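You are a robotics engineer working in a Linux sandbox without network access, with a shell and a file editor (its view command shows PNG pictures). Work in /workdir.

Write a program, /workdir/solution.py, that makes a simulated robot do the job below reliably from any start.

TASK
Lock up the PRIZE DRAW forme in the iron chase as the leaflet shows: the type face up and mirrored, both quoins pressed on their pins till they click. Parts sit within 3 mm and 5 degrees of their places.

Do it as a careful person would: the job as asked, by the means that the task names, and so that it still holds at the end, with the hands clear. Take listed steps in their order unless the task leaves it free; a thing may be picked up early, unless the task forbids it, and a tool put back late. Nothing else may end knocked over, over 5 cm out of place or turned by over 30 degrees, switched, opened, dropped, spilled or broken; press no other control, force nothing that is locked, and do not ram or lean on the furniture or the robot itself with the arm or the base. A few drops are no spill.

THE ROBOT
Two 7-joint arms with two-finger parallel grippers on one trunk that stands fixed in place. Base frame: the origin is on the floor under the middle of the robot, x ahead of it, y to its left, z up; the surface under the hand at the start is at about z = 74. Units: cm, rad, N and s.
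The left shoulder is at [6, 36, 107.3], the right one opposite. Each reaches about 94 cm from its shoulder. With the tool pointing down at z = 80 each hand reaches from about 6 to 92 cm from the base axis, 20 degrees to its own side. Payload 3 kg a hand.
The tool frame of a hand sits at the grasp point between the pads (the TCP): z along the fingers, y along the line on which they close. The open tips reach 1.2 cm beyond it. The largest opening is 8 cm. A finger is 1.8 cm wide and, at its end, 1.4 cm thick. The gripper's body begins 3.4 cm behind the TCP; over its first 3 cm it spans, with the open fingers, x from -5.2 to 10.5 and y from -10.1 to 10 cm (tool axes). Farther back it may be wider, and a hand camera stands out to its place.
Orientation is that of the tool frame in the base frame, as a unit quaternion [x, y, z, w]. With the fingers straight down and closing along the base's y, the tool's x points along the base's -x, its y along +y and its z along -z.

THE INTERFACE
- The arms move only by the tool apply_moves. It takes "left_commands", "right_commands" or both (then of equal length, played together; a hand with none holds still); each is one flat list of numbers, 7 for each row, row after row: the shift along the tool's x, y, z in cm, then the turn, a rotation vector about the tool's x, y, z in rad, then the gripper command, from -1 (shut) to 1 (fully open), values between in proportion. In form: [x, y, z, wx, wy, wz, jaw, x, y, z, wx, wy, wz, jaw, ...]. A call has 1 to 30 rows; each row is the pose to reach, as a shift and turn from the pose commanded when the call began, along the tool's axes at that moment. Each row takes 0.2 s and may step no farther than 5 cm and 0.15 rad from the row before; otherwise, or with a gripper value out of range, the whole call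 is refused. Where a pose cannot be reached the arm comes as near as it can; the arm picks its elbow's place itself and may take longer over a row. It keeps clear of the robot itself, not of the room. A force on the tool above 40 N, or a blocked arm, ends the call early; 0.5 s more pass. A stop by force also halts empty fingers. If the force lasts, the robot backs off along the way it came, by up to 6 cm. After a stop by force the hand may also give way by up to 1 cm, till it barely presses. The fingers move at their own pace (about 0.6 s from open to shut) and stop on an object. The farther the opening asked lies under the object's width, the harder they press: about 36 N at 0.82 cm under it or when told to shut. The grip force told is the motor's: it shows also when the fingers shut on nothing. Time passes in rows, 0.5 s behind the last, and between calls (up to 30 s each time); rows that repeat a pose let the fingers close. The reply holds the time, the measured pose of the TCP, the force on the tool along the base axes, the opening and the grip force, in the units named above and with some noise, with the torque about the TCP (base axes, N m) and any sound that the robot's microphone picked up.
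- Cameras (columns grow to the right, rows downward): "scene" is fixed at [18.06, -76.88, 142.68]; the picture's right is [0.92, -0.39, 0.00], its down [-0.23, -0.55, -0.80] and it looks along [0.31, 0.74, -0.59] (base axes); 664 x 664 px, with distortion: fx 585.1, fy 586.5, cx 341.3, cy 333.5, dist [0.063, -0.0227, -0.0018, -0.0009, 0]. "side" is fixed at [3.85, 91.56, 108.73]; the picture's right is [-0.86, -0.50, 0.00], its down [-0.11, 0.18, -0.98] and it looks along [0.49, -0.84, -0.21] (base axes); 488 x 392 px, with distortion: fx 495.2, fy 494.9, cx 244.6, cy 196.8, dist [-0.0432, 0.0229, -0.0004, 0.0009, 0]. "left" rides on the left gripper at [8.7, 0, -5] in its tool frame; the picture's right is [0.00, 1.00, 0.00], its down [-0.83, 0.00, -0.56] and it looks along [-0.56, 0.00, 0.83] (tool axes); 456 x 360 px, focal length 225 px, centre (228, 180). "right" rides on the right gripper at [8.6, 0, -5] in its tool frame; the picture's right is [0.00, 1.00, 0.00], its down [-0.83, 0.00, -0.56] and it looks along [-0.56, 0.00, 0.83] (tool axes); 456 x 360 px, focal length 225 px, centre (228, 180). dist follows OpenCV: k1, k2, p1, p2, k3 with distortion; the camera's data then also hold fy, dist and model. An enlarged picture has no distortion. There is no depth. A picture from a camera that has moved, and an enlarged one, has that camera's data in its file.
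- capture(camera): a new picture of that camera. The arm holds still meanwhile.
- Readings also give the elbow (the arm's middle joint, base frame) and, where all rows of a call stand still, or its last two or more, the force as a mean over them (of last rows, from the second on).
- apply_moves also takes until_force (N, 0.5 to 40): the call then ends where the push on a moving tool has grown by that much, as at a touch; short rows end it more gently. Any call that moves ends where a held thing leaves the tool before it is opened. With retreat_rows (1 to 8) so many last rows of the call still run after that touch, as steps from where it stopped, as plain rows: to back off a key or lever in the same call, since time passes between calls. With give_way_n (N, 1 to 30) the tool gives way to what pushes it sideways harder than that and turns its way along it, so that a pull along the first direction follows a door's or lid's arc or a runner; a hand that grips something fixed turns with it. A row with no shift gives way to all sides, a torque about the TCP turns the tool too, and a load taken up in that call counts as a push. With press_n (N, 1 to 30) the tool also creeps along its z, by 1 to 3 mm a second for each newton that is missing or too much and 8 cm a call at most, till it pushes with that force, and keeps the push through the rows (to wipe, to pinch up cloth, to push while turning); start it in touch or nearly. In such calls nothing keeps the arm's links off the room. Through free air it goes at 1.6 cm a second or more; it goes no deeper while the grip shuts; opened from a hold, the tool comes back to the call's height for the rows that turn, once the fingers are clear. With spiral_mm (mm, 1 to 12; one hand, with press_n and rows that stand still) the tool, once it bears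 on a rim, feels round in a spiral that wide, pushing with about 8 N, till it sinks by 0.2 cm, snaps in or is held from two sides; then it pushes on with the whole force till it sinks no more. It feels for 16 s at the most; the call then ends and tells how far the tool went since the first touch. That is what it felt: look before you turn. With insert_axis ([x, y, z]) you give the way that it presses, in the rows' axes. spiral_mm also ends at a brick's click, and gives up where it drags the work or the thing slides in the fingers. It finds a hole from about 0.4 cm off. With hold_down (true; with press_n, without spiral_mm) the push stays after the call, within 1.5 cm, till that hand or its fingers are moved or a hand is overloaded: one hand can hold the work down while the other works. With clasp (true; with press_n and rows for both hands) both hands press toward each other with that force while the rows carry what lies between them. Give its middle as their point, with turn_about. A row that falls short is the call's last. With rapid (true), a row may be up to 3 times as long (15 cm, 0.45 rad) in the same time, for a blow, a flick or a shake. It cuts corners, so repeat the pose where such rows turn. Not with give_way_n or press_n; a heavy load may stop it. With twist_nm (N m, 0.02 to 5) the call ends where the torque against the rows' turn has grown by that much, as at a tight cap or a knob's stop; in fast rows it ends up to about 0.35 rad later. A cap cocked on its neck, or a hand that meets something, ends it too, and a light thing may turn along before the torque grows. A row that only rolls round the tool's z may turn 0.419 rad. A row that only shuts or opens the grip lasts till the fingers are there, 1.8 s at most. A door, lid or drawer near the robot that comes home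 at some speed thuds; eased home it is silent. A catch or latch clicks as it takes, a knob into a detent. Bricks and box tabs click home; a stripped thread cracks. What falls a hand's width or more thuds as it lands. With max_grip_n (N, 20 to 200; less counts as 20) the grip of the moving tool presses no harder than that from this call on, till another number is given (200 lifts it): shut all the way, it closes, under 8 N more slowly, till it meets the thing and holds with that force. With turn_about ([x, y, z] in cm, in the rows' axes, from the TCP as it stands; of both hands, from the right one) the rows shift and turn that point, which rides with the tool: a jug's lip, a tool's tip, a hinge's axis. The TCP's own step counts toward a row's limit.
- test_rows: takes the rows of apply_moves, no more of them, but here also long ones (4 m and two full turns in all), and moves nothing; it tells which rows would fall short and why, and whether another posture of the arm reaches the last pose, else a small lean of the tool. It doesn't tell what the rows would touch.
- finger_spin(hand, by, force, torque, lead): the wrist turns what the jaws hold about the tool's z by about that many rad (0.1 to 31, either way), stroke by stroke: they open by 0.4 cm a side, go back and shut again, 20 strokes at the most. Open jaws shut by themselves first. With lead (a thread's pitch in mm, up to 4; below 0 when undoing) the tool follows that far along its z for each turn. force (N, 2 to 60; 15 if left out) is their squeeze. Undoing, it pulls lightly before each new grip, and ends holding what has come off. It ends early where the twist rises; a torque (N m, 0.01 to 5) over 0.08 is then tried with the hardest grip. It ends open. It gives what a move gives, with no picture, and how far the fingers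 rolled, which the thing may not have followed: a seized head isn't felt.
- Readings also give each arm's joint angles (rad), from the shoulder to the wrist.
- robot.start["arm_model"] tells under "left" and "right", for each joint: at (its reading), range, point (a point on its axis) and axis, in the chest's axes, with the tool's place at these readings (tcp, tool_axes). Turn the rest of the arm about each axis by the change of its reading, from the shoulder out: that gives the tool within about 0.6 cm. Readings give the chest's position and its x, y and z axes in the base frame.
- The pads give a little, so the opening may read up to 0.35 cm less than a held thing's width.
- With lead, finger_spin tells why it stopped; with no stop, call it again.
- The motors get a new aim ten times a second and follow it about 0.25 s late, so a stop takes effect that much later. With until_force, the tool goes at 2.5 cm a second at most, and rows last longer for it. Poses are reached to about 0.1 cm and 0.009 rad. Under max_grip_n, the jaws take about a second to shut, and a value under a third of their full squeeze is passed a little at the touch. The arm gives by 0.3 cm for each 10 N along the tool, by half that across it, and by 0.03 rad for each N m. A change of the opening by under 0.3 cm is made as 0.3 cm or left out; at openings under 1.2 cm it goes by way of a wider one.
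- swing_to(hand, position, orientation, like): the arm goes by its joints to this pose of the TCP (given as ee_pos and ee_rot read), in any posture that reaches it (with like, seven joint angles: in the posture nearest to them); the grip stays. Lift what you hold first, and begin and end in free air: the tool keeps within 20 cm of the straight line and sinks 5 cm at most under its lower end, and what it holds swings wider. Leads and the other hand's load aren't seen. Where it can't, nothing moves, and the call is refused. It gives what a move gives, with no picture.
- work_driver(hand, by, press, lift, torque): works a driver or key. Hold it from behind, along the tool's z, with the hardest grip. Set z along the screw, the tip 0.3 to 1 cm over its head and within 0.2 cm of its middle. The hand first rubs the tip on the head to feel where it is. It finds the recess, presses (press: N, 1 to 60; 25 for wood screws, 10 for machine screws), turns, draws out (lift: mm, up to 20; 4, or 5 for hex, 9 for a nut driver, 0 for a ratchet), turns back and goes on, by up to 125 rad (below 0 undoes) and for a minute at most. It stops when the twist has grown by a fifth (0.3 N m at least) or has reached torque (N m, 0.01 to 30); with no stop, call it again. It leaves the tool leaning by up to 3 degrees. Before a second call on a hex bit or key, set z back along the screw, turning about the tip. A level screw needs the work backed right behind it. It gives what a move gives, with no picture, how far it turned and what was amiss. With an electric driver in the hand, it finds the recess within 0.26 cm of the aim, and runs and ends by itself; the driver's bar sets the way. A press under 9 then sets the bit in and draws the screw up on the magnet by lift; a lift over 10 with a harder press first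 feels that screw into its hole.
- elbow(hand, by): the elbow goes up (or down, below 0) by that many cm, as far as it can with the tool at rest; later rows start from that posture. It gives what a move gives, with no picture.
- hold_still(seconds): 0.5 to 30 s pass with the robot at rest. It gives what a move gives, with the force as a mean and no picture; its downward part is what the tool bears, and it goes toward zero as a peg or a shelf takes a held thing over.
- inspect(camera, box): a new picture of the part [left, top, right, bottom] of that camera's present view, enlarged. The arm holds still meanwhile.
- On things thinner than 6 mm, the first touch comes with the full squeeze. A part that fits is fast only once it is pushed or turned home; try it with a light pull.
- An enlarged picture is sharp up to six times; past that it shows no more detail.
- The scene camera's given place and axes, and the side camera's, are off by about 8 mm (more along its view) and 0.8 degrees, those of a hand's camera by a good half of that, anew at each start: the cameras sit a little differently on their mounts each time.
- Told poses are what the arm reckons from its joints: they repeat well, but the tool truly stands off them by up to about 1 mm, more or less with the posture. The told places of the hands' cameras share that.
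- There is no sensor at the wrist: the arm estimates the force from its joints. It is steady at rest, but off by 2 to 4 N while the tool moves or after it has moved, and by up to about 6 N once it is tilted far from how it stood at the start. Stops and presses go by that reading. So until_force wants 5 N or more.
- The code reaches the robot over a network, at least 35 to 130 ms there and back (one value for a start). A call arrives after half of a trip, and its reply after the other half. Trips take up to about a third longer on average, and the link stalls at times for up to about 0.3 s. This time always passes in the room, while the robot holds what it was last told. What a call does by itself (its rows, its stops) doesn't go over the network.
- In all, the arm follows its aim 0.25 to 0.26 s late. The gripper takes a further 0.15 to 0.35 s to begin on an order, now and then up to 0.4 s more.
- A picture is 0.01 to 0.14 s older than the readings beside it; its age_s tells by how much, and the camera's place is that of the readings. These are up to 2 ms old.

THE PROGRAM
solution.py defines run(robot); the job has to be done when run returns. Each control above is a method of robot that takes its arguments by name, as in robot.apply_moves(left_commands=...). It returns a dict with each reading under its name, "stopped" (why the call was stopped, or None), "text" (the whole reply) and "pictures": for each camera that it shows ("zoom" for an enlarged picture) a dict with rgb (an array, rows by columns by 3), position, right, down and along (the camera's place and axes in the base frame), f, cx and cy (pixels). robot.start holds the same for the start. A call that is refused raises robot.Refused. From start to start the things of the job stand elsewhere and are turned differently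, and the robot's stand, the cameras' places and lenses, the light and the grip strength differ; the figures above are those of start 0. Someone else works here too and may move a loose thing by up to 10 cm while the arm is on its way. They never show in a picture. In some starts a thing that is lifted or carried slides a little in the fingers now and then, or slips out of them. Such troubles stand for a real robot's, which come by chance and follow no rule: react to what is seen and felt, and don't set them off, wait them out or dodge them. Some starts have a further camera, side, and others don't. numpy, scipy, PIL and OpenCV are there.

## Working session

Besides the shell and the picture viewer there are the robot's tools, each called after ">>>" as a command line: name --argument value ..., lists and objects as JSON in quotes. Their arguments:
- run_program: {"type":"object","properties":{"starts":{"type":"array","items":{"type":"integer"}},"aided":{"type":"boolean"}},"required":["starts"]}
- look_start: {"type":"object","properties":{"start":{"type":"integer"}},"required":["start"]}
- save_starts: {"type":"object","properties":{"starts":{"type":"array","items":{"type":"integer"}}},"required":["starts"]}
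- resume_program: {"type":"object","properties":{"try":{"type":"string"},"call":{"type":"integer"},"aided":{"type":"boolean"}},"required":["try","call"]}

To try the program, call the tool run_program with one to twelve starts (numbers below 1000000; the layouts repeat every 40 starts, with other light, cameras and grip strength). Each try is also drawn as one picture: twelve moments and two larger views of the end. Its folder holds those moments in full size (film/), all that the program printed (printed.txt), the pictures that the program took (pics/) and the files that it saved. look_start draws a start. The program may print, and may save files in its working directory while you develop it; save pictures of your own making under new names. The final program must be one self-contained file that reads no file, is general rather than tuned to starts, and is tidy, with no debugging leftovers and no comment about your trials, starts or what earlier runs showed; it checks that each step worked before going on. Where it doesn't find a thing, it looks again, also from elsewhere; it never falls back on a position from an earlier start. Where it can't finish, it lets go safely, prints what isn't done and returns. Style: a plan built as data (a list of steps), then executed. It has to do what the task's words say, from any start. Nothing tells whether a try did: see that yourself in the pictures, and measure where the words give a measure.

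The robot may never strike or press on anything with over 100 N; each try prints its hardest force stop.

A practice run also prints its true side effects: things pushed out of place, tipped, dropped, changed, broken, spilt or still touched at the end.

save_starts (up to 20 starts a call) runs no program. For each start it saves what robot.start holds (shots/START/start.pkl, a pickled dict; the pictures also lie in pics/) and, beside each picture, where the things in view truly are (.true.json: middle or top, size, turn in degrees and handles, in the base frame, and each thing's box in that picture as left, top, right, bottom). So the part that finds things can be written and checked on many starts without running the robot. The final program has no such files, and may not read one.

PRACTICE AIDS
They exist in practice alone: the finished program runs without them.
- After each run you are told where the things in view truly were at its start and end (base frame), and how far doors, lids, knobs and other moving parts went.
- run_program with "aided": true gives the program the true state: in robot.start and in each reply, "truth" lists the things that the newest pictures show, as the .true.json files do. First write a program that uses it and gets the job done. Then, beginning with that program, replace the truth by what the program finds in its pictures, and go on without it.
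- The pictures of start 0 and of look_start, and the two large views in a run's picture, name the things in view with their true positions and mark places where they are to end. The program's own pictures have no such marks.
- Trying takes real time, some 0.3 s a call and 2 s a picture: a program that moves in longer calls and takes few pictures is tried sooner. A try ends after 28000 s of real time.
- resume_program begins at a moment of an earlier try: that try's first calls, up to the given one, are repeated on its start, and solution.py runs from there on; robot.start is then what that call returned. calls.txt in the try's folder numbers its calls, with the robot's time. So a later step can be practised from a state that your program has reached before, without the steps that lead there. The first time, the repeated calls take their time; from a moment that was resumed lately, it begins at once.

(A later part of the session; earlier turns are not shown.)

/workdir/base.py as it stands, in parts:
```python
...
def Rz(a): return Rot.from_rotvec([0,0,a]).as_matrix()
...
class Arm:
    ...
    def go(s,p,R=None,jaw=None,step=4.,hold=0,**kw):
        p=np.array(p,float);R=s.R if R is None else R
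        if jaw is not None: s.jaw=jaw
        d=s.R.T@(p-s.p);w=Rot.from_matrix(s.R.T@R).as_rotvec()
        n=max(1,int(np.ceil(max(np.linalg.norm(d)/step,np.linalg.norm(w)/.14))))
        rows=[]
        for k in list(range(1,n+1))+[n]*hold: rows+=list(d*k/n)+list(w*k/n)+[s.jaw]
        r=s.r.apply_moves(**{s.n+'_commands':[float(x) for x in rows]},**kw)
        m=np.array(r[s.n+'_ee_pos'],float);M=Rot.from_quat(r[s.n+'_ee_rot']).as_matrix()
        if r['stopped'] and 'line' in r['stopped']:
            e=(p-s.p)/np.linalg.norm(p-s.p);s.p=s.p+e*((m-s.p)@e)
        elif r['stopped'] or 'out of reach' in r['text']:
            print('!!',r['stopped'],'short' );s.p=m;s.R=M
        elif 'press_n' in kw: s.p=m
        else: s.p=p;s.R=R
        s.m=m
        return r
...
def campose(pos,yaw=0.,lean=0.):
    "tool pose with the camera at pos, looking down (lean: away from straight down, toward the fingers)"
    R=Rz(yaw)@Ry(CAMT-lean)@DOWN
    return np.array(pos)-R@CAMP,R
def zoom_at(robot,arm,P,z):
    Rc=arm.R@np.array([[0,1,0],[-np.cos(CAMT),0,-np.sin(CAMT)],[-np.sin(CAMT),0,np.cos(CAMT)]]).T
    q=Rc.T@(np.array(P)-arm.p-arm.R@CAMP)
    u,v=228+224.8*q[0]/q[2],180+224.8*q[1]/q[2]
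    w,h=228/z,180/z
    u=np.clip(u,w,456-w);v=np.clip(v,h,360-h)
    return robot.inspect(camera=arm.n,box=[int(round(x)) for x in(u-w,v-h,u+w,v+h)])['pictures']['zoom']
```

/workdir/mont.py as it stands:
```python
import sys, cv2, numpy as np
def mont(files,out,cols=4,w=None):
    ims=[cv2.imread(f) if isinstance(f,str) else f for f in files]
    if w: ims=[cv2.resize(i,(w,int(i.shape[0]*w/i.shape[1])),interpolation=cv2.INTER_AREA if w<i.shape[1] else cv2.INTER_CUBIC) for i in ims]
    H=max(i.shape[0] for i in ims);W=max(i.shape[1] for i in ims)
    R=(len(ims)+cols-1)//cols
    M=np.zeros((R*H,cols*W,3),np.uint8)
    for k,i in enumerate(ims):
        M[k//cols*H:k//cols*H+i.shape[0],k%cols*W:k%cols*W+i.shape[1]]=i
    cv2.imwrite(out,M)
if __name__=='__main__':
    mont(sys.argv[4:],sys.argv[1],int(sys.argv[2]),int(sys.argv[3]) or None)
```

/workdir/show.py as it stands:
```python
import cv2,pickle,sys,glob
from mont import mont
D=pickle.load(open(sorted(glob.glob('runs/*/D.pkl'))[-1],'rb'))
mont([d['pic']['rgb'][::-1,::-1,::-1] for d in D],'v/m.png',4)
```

>>> run_program --starts '[0]' --aided true

```text
start 0: the program crashed; ended at 24 s after 23 calls; force stops 0; side effects: fm head is still touched; picture: runs/007_start0/film.png
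truly, at the start (base frame, cm): letter p block middle [63.1, 31.5, 76.4], turned -90.0 degrees; letter r block middle [35.0, 14.1, 76.2], turned -107.0 degrees; letter i block middle [55.0, 23.2, 76.4], turned -43.0 degrees; letter z block middle [41.0, 21.6, 76.4], turned -55.0 degrees; letter e block middle [38.4, 30.3, 76.4], turned 167.0 degrees; star ornament middle [48.0, 38.0, 76.4], turned -33.0 degrees; letter d block middle [56.5, 42.6, 76.4], turned -38.0 degrees; letter r block middle [65.2, 36.4, 76.4], turned 89.0 degrees; letter a block middle [63.7, 23.6, 76.4], turned 76.0 degrees; letter w block middle [55.3, 31.5, 76.4], turned -90.0 degrees; metal quad middle [64.2, 0.9, 76.0], turned -3.0 degrees; long furniture bar middle [53.2, -15.5, 76.0], turned 0.0 degrees; long furniture bar middle [49.5, -21.3, 76.0], turned -178.0 degrees; thin reglet middle [67.6, -34.4, 75.9], turned -163.0 degrees; short furniture bar middle [56.3, -32.6, 76.0], turned -2.0 degrees; short furniture bar middle [38.2, -28.9, 76.0], turned 118.0 degrees
truly, at the end (base frame, cm): letter p block middle [63.1, 31.5, 76.4], turned -90.0 degrees; letter r block middle [35.0, 14.1, 76.2], turned -107.0 degrees; letter i block middle [55.0, 23.2, 76.4], turned -43.0 degrees; letter z block middle [41.0, 21.6, 76.4], turned -55.0 degrees; letter e block middle [38.4, 30.3, 76.4], turned 167.0 degrees; star ornament middle [48.0, 38.0, 76.4], turned -33.0 degrees; letter d block middle [56.5, 42.6, 76.4], turned -38.0 degrees; letter r block middle [65.2, 36.4, 76.4], turned 89.0 degrees; letter a block middle [63.7, 23.6, 76.4], turned 76.0 degrees; letter w block middle [55.3, 31.5, 76.4], turned -90.0 degrees; metal quad middle [64.2, 0.9, 76.0], turned -3.0 degrees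; long furniture bar middle [54.7, 3.6, 76.4], turned 75.0 degrees; long furniture bar middle [49.5, -21.3, 76.0], turned -178.0 degrees; thin reglet middle [67.6, -34.4, 75.9], turned -163.0 degrees; short furniture bar middle [56.3, -32.6, 76.0], turned -2.0 degrees; short furniture bar middle [38.2, -28.9, 76.0], turned 118.0 degrees
[ 53.2 -15.5  76. ]
[ 53.2 -15.5  76. ]
down 6.3 [53.22, -15.46, 76.75] [ 0.02  0.04 -0.05] [0.2, -1.2, -0.2] 3.48 0.1 []
shut 7.5 [53.18, -15.51, 76.76] [-0.02 -0.01 -0.04] [1.1, -2.8, -0.8] 1.62 36.1 []
lift 8.4 [53.14, -15.57, 82.97] [-0.06 -0.07 -0.03] [1.3, -0.9, -2.2] 1.62 35.3 []
in 14.0 [52.0, 4.05, 77.3] [ 0.05 -0.01  0.  ] [1.5, -2.1, -1.7] 1.62 36.3 []
turn 14.9 [51.74, 4.14, 77.24] [-0.21  0.08 -0.06] [-7.5, -0.1, -0.5] 1.62 36.0 []
turn 15.7 [52.86, 3.98, 77.26] [-0.09 -0.08 -0.04] [-2.3, -4.6, 1.3] 1.65 36.0 []
turn 16.4 [52.83, 4.01, 77.25] [-0.12 -0.05 -0.05] [-4.9, -1.9, 0.1] 1.71 36.4 []
open 18.3 [52.72, 3.97, 77.26] [-0.23 -0.09 -0.04] [1.2, -1.3, -0.6] 2.37 0.1 []
Traceback (most recent call last):
  File "solution.py", line 64, in run
    say('push',R.go(c+[6,0,77.2],step=.1,until_force=6))
               ~~~~^^^^^^^^^^^^^^^^^^^^^^^^^^^^^^^^^^^^
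  File "solution.py", line 18, in go
    r=s.r.apply_moves(**{s.n+'_commands':[float(x) for x in rows]},**kw)
Refused: commands must be a list of 7 to 210 entries
```

```bash
cd /workdir; python3 show.py
```

```text
(no output)
```

View /workdir/v/m.png

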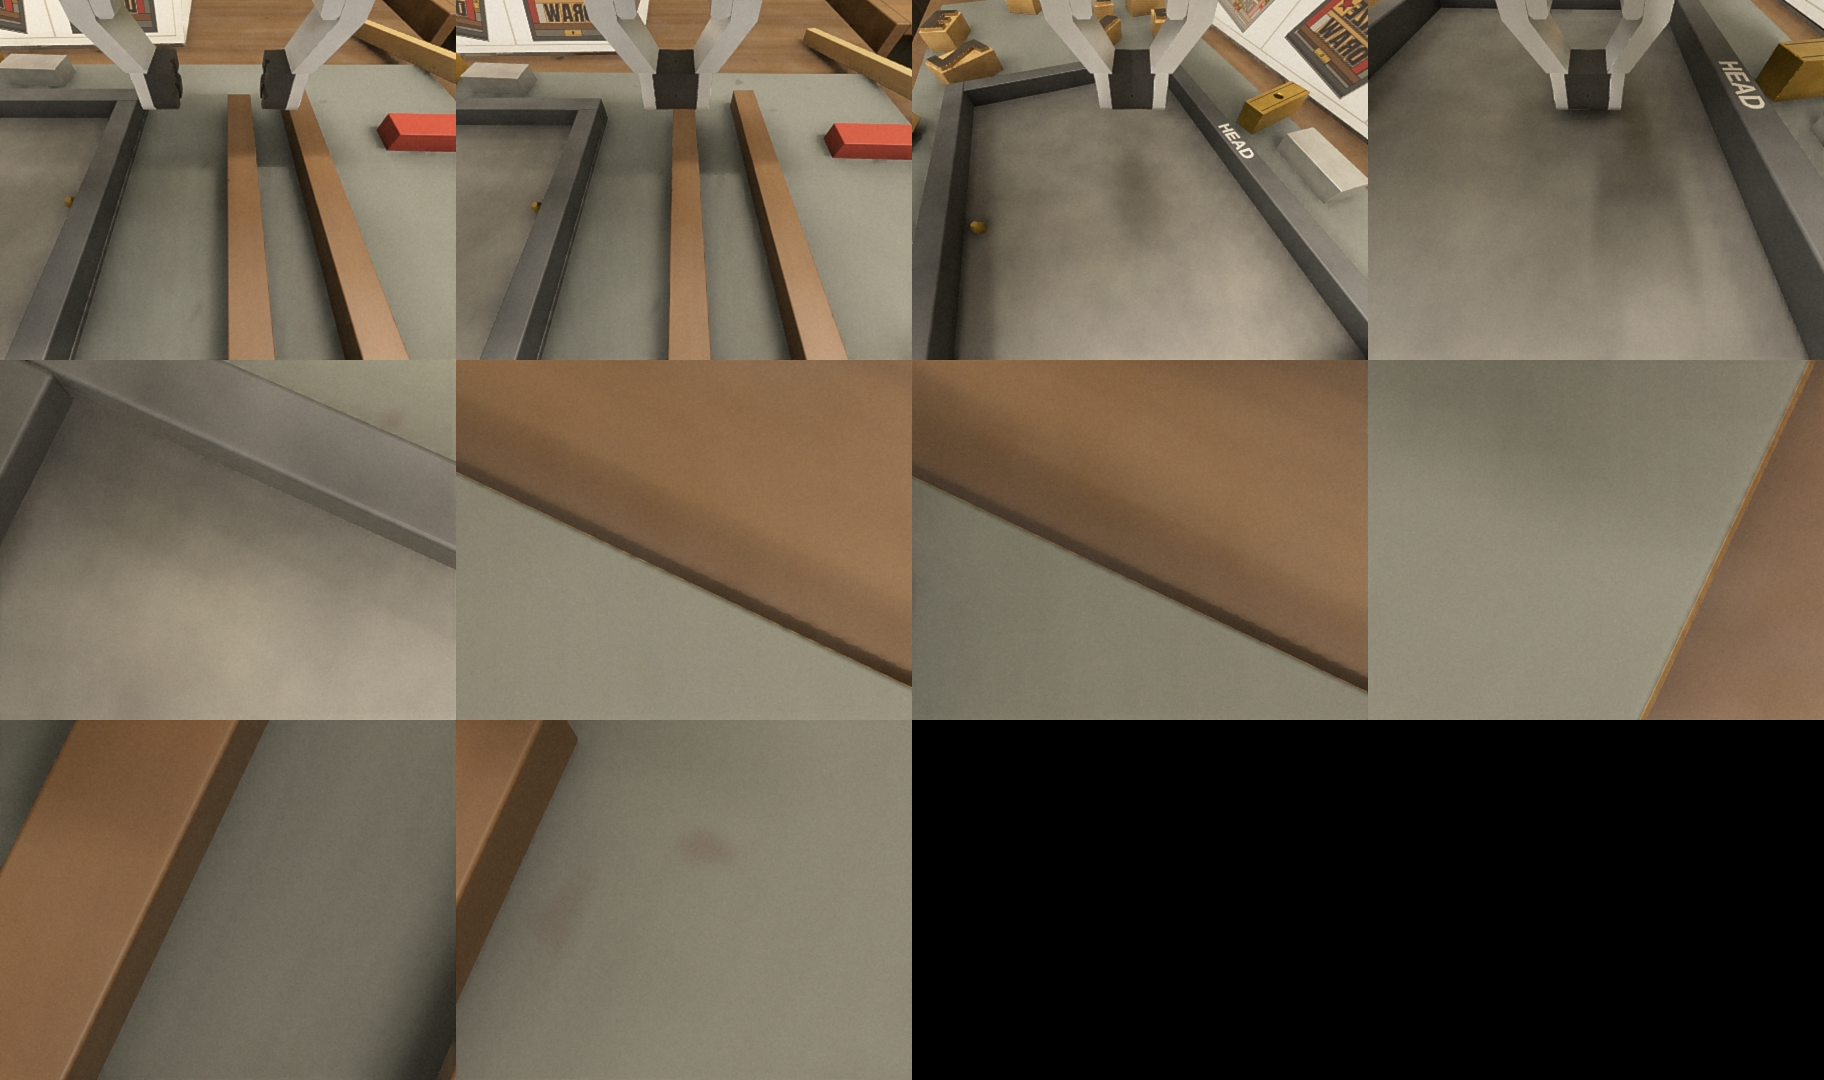

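```bash
cd /workdir; sed -i 's/Rz(a-\./Rz(a+./g; s/n=max(1,int(np.ceil(max(np.linalg.norm(d)\/step,np.linalg.norm(w)\/.14))))/n=min(30-hold,max(1,int(np.ceil(max(np.linalg.norm(d)\/step,np.linalg.norm(w)\/.14)))))/' solution.py base.py
```

```text
(no output)
```

>>> run_program --starts '[0]' --aided true

```text
start 0: the program ran to its end; ended at 66 s after 48 calls; force stops 0; side effects: none; picture: runs/008_start0/film.png
truly, at the start (base frame, cm): letter p block middle [63.1, 31.5, 76.4], turned -90.0 degrees; letter r block middle [35.0, 14.1, 76.2], turned -107.0 degrees; letter i block middle [55.0, 23.2, 76.4], turned -43.0 degrees; letter z block middle [41.0, 21.6, 76.4], turned -55.0 degrees; letter e block middle [38.4, 30.3, 76.4], turned 167.0 degrees; star ornament middle [48.0, 38.0, 76.4], turned -33.0 degrees; letter d block middle [56.5, 42.6, 76.4], turned -38.0 degrees; letter r block middle [65.2, 36.4, 76.4], turned 89.0 degrees; letter a block middle [63.7, 23.6, 76.4], turned 76.0 degrees; letter w block middle [55.3, 31.5, 76.4], turned -90.0 degrees; metal quad middle [64.2, 0.9, 76.0], turned -3.0 degrees; long furniture bar middle [53.2, -15.5, 76.0], turned 0.0 degrees; long furniture bar middle [49.5, -21.3, 76.0], turned -178.0 degrees; thin reglet middle [67.6, -34.4, 75.9], turned -163.0 degrees; short furniture bar middle [56.3, -32.6, 76.0], turned -2.0 degrees; short furniture bar middle [38.2, -28.9, 76.0], turned 118.0 degrees
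truly, at the end (base frame, cm): letter p block middle [63.1, 31.5, 76.4], turned -90.0 degrees; letter r block middle [35.0, 14.1, 76.2], turned -107.0 degrees; letter i block middle [55.0, 23.2, 76.4], turned -43.0 degrees; letter z block middle [41.0, 21.6, 76.4], turned -55.0 degrees; letter e block middle [38.4, 30.3, 76.4], turned 167.0 degrees; star ornament middle [48.0, 38.0, 76.4], turned -33.0 degrees; letter d block middle [56.5, 42.6, 76.4], turned -38.0 degrees; letter r block middle [65.2, 36.4, 76.4], turned 89.0 degrees; letter a block middle [63.7, 23.6, 76.4], turned 76.0 degrees; letter w block middle [55.3, 31.5, 76.4], turned -90.0 degrees; metal quad middle [64.2, 0.9, 76.0], turned -3.0 degrees; long furniture bar middle [57.4, 3.1, 76.4], turned 91.0 degrees; long furniture bar middle [49.5, -21.3, 76.0], turned -178.0 degrees; thin reglet middle [67.6, -34.4, 75.9], turned -163.0 degrees; short furniture bar middle [56.3, -32.6, 76.0], turned -2.0 degrees; short furniture bar middle [38.2, -28.9, 76.0], turned 118.0 degrees
[ 53.2 -15.5  76. ]
[ 53.2 -15.5  76. ]
down 6.3 [53.21, -15.46, 76.81] [0.01 0.04 0.01] [0.2, -2.1, 0.5] 3.48 0.1 []
shut 7.5 [53.2, -15.46, 76.8] [0.   0.04 0.  ] [0.2, -2.1, 0.4] 1.62 36.6 []
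lift 8.4 [53.19, -15.55, 83.03] [-0.01 -0.05  0.03] [1.7, -1.1, -2.9] 1.62 35.9 []
in 14.8 [51.95, 4.07, 77.31] [0.   0.01 0.01] [-2.0, -1.0, 0.1] 1.62 36.3 []
turn 15.8 [51.95, 4.1, 77.3] [0.   0.04 0.  ] [0.0, -1.1, -0.3] 1.62 36.0 []
turn 16.6 [52.75, 4.14, 77.27] [-0.2   0.08 -0.03] [-6.8, 0.0, -1.6] 1.62 36.1 []
turn 17.3 [52.77, 4.1, 77.28] [-0.18  0.04 -0.02] [-3.4, -2.3, -1.3] 1.68 36.4 []
open 18.9 [52.77, 4.1, 77.28] [-0.18  0.04 -0.02] [1.0, 0.1, -2.2] 2.46 0.1 []
push 30.3 [55.25, 4.03, 77.21] [ 0.   -0.03  0.01] [-1.1, -3.5, -3.0] 0.0 24.7 ['stopped in row 29 (right hand): the force on the tool changed by as much as was asked; the']
!! None short
!! None short
wall 61.2 [46.95, -7.63, 77.34] [0.   0.31 0.14] [0.6, 8.6, -0.4] 0.0 27.6 []
```

```bash
cd /workdir; python3 show.py
```

```text
(no output)
```

View /workdir/v/m.png

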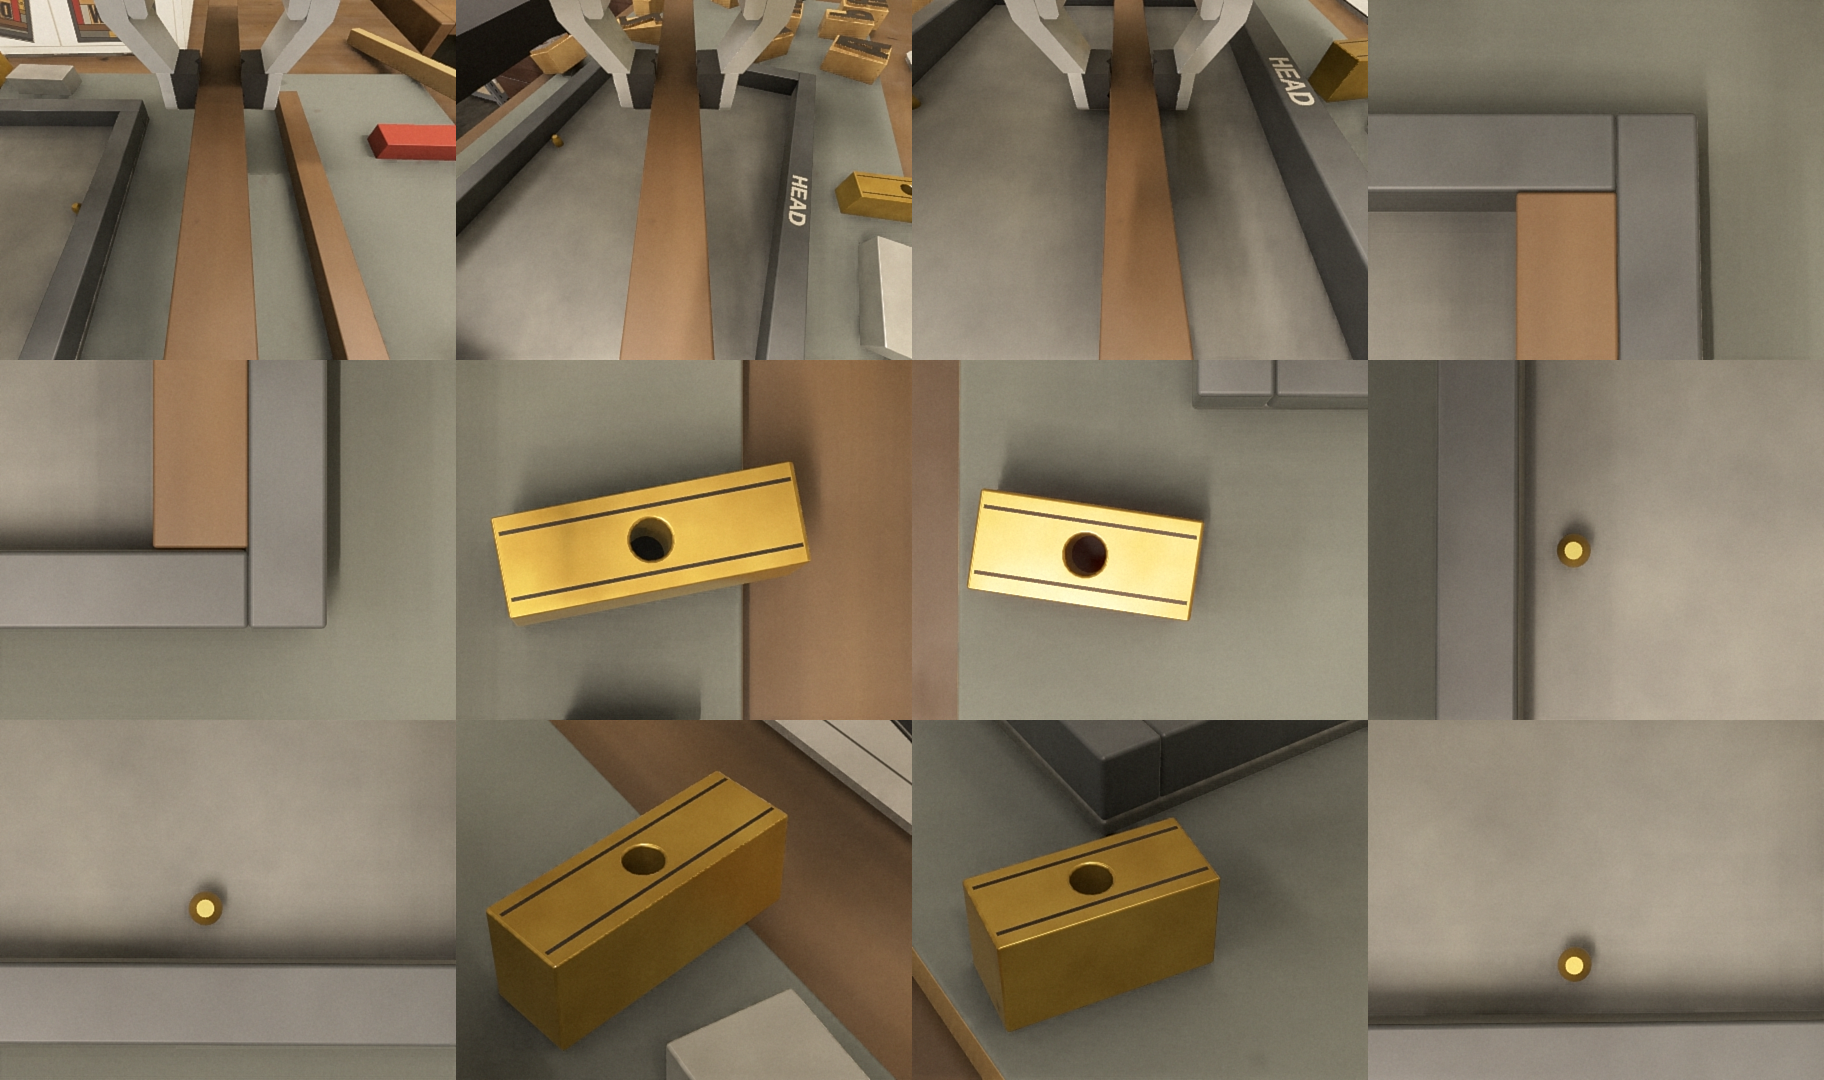

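```bash
cd /workdir; df -h . | tail -1
cat base.py > solution.py; cat >> solution.py <<'E'
import time
def project(p,P):
    R=np.array([p['right'],p['down'],p['along']]).T
    q=(P-p['position'])@R
    return q[...,:2]/q[...,2:]*p['f']+[p['cx']-.5,p['cy']-.5]
def find_chase(p):
    g=cv2.GaussianBlur(np.log(p['rgb'].astype(np.float32).mean(2)+12),(0,0),.6)
    best=(-9,)
    s=.15;ax=np.arange(-40,40,s)
    X,Y=np.meshgrid(ax,ax,indexing='ij')
    k=np.arange(-14.5,14.5,s);A,B=np.meshgrid(k[22:-22],k,indexing='ij')
    d=np.maximum(abs(A)-8.35,abs(B)-11.96)
    wall=(d>-.1)&(d<1.2);inner=(d<-.6)&(d>-2);outer=(d>1.5)&(d<2.3)
    K=(.6*inner/inner.sum()+.4*outer/outer.sum()-wall/wall.sum()).astype(np.float32)
    for a in np.radians(np.arange(-12,13,3)):
        P=np.stack([X,Y,0*X],-1)@Rz(a).T+[54,4,77.1]
        uv=project(p,P).astype(np.float32)
        I=cv2.remap(g,uv,None,cv2.INTER_LINEAR,borderMode=cv2.BORDER_REPLICATE)
        I=np.clip(I-cv2.GaussianBlur(I,(0,0),8),-.12,.12)
        S=cv2.filter2D(I,-1,K);i=np.unravel_index(S.argmax(),S.shape)
        if S[i]>best[0]: best=(S[i],P[i],a)
    return best
def run(robot):
    R=Arm(robot,'right');L=Arm(robot,'left')
    D=[];T=[0,0]
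    def view(tag,arm,cam,yaw,lean,targets):
        t0=time.time()
        p,Rr=campose(cam,yaw,lean);r=arm.go(p,Rr,step=4.8)
        t1=time.time()
        for P,z in targets:
            D.append(dict(tag=tag,hand=arm.n,read={k:v for k,v in r.items() if k not in('pictures',)},pic=zoom_at(robot,arm,P,z)))
        T[0]+=t1-t0;T[1]+=time.time()-t1
        return D[-1]['pic']
    L.go([40,48,108],step=4.8)
    p=view('first',R,[52,2,116],.9,.1,[([52,2,75],1)])
    sc,c,a=find_chase(p);print(round(float(sc),3),c,a)
    view('cal',R,c+[0,-6,37],.9,.1,[(c,2)])
    view('cal',R,c+[-9,0,21],0,.6,[(c,1)])
    view('cal',R,c+[3,-11,21],2.0,.6,[(c,1)])
    view('sur',R,c+[0,-14,37],1.57,.0,[(c+[-9,-14,-1],2.2),(c+[9,-14,-1],2.2),(c,1)])
    view('sur',R,c+[0,-32,37],1.57,.0,[(c+[-9,-33,-1],2.2),(c+[9,-33,-1],2.2),(c,1)])
    R.go([40,-42,108],step=4.8)
    view('sur',L,c+[0,32,37],-1.57,.0,[(c+[-9,33,-1],2.2),(c+[9,33,-1],2.2),(c,1)])
    view('sur',L,c+[0,12,37],-1.57,.0,[(c+[-9,12,-1],2.2),(c+[9,12,-1],2.2),(c,1)])
    view('cal',L,c+[3,11,21],-2.0,.6,[(c,1)])
    view('cal',L,c+[-9,0,21],0,.6,[(c,1)])
    print(np.round(T))
    pickle.dump(D,open('D.pkl','wb'))
E
python3 -c "
from solution import *
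D=pickle.load(open('runs/005_start0/D.pkl','rb'))
for d in D:
  if d['tag']=='chase': print(find_chase(d['pic']))
"
```

```text
/dev/vda        252G  1.5G   80G   2% /
(np.float32(0.09190875), array([ 47.8032579 , -31.57306407,  77.1       ]), np.float64(0.05235987755982989))
(np.float32(0.10925525), array([48.35,  5.7 , 77.1 ]), np.float64(0.0))
(np.float32(0.08891377), array([76.7 ,  6.15, 77.1 ]), np.float64(0.0))
(np.float32(0.106758), array([60.76146604, 40.34594306, 77.1       ]), np.float64(-0.05235987755982989))
(np.float32(0.118262894), array([48.95,  6.  , 77.1 ]), np.float64(0.0))
(np.float32(0.08749854), array([10.09212708, 18.18092718, 77.1       ]), np.float64(0.20943951023931956))
(np.float32(0.09677716), array([ 55.7 , -25.35,  77.1 ]), np.float64(0.0))
(np.float32(0.12636837), array([51.5 ,  2.25, 77.1 ]), np.float64(0.0))
```

```bash
cd /workdir; python3 - <<'E'
s=open('solution.py').read()
a=s.index('def find_chase');b=s.index('def run(')
new='''def find_chase(p):
    f=np.log(p['rgb'].astype(np.float32)+12)
    g=np.dstack([f.mean(2),f[...,0]-f[...,2]])
    best=(-9,)
    s=.15;ax=np.arange(-34,34,s)
    X,Y=np.meshgrid(ax,ax,indexing='ij')
    for a in np.radians(np.arange(-12,13,2)):
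        P=np.stack([X,Y,0*X],-1)@Rz(a).T+[54,4,77.1]
        uv=project(p,P).astype(np.float32)
        I=cv2.GaussianBlur(cv2.remap(g,uv,None,cv2.INTER_LINEAR,borderMode=cv2.BORDER_REPLICATE),(0,0),.7)
        S=1
        for k,(h,l) in enumerate([(8.35,23.9),(11.96,16.7)]):
            G=np.gradient(I[...,0],axis=k)*(I[...,1]<.5)
            ks=(int(l/s)|1,1) if k==0 else (1,int(l/s)|1)
            dil=lambda A,n:cv2.dilate(A,np.ones((n,1) if k==0 else (1,n)))
            for sg in(1,-1):
                dark=cv2.blur(dil(np.clip(-sg*G/.08,0,1),7),ks);light=cv2.blur(dil(np.clip(sg*G/.05,0,1),3),ks)
                S=S*(.1+np.roll(dark,-sg*round((h-.4)/s),k))*(.3+np.roll(light,-sg*round(h/s),k))
        i=np.unravel_index(S.argmax(),S.shape)
        if S[i]**.125>best[0]: best=(S[i]**.125,P[i],a)
    return best
'''
open('solution.py','w').write(s[:a]+new+s[b:])
E
python3 -c "
from solution import *
D=pickle.load(open('runs/005_start0/D.pkl','rb'))
for d in D:
  if d['tag']=='chase': print(find_chase(d['pic']))
for s in range(20):
  b=find_chase(pickle.load(open(f'shots/{s}/start.pkl','rb'))['pictures']['right']);print(s,round(float(b[0]),2),b[1].round(1),round(b[2],2))
"
```

```text
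(np.float32(1.1880343), array([49.85,  4.5 , 77.1 ]), np.float64(0.0))
(np.float32(0.9735534), array([48.2 ,  4.35, 77.1 ]), np.float64(0.0))
(np.float32(1.0147107), array([49.7,  3.9, 77.1]), np.float64(0.0))
(np.float32(1.1904702), array([49.55,  3.75, 77.1 ]), np.float64(0.0))
(np.float32(1.0529436), array([50. ,  6. , 77.1]), np.float64(0.0))
(np.float32(1.1877068), array([50.15,  4.35, 77.1 ]), np.float64(0.0))
(np.float32(1.0952526), array([49.4 ,  4.35, 77.1 ]), np.float64(0.0))
(np.float32(0.94389427), array([51.65,  3.3 , 77.1 ]), np.float64(0.0))
0 1.07 [49.7  4.5 77.1] 0.0
1 1.09 [50.3  4.  77.1] 0.0
2 1.03 [49.5  3.1 77.1] 0.0
3 0.7 [55.4 14.2 77.1] 0.0
4 0.63 [66.5 -0.9 77.1] 0.0
5 0.94 [54.8  4.2 77.1] 0.0
6 0.91 [59.3  3.7 77.1] 0.0
7 0.79 [49.1  2.8 77.1] 0.0
8 0.57 [76.5 -7.5 77.1] -0.03
9 0.92 [59.6  4.  77.1] 0.0
10 0.89 [58.2 13.3 77.1] 0.0
11 0.92 [48.8  4.3 77.1] 0.0
12 0.97 [63.9  3.7 77.1] 0.0
13 0.91 [64.5  3.7 77.1] 0.0
14 0.72 [59.4 13.9 77.1] 0.0
15 0.77 [69.8  9.4 77.1] 0.0
16 0.99 [59.7  3.9 77.1] 0.0
17 0.93 [59.3 13.8 77.1] 0.0
18 0.65 [76.7 35.8 77.1] -0.1
19 0.84 [55.1 14.1 77.1] 0.0
```

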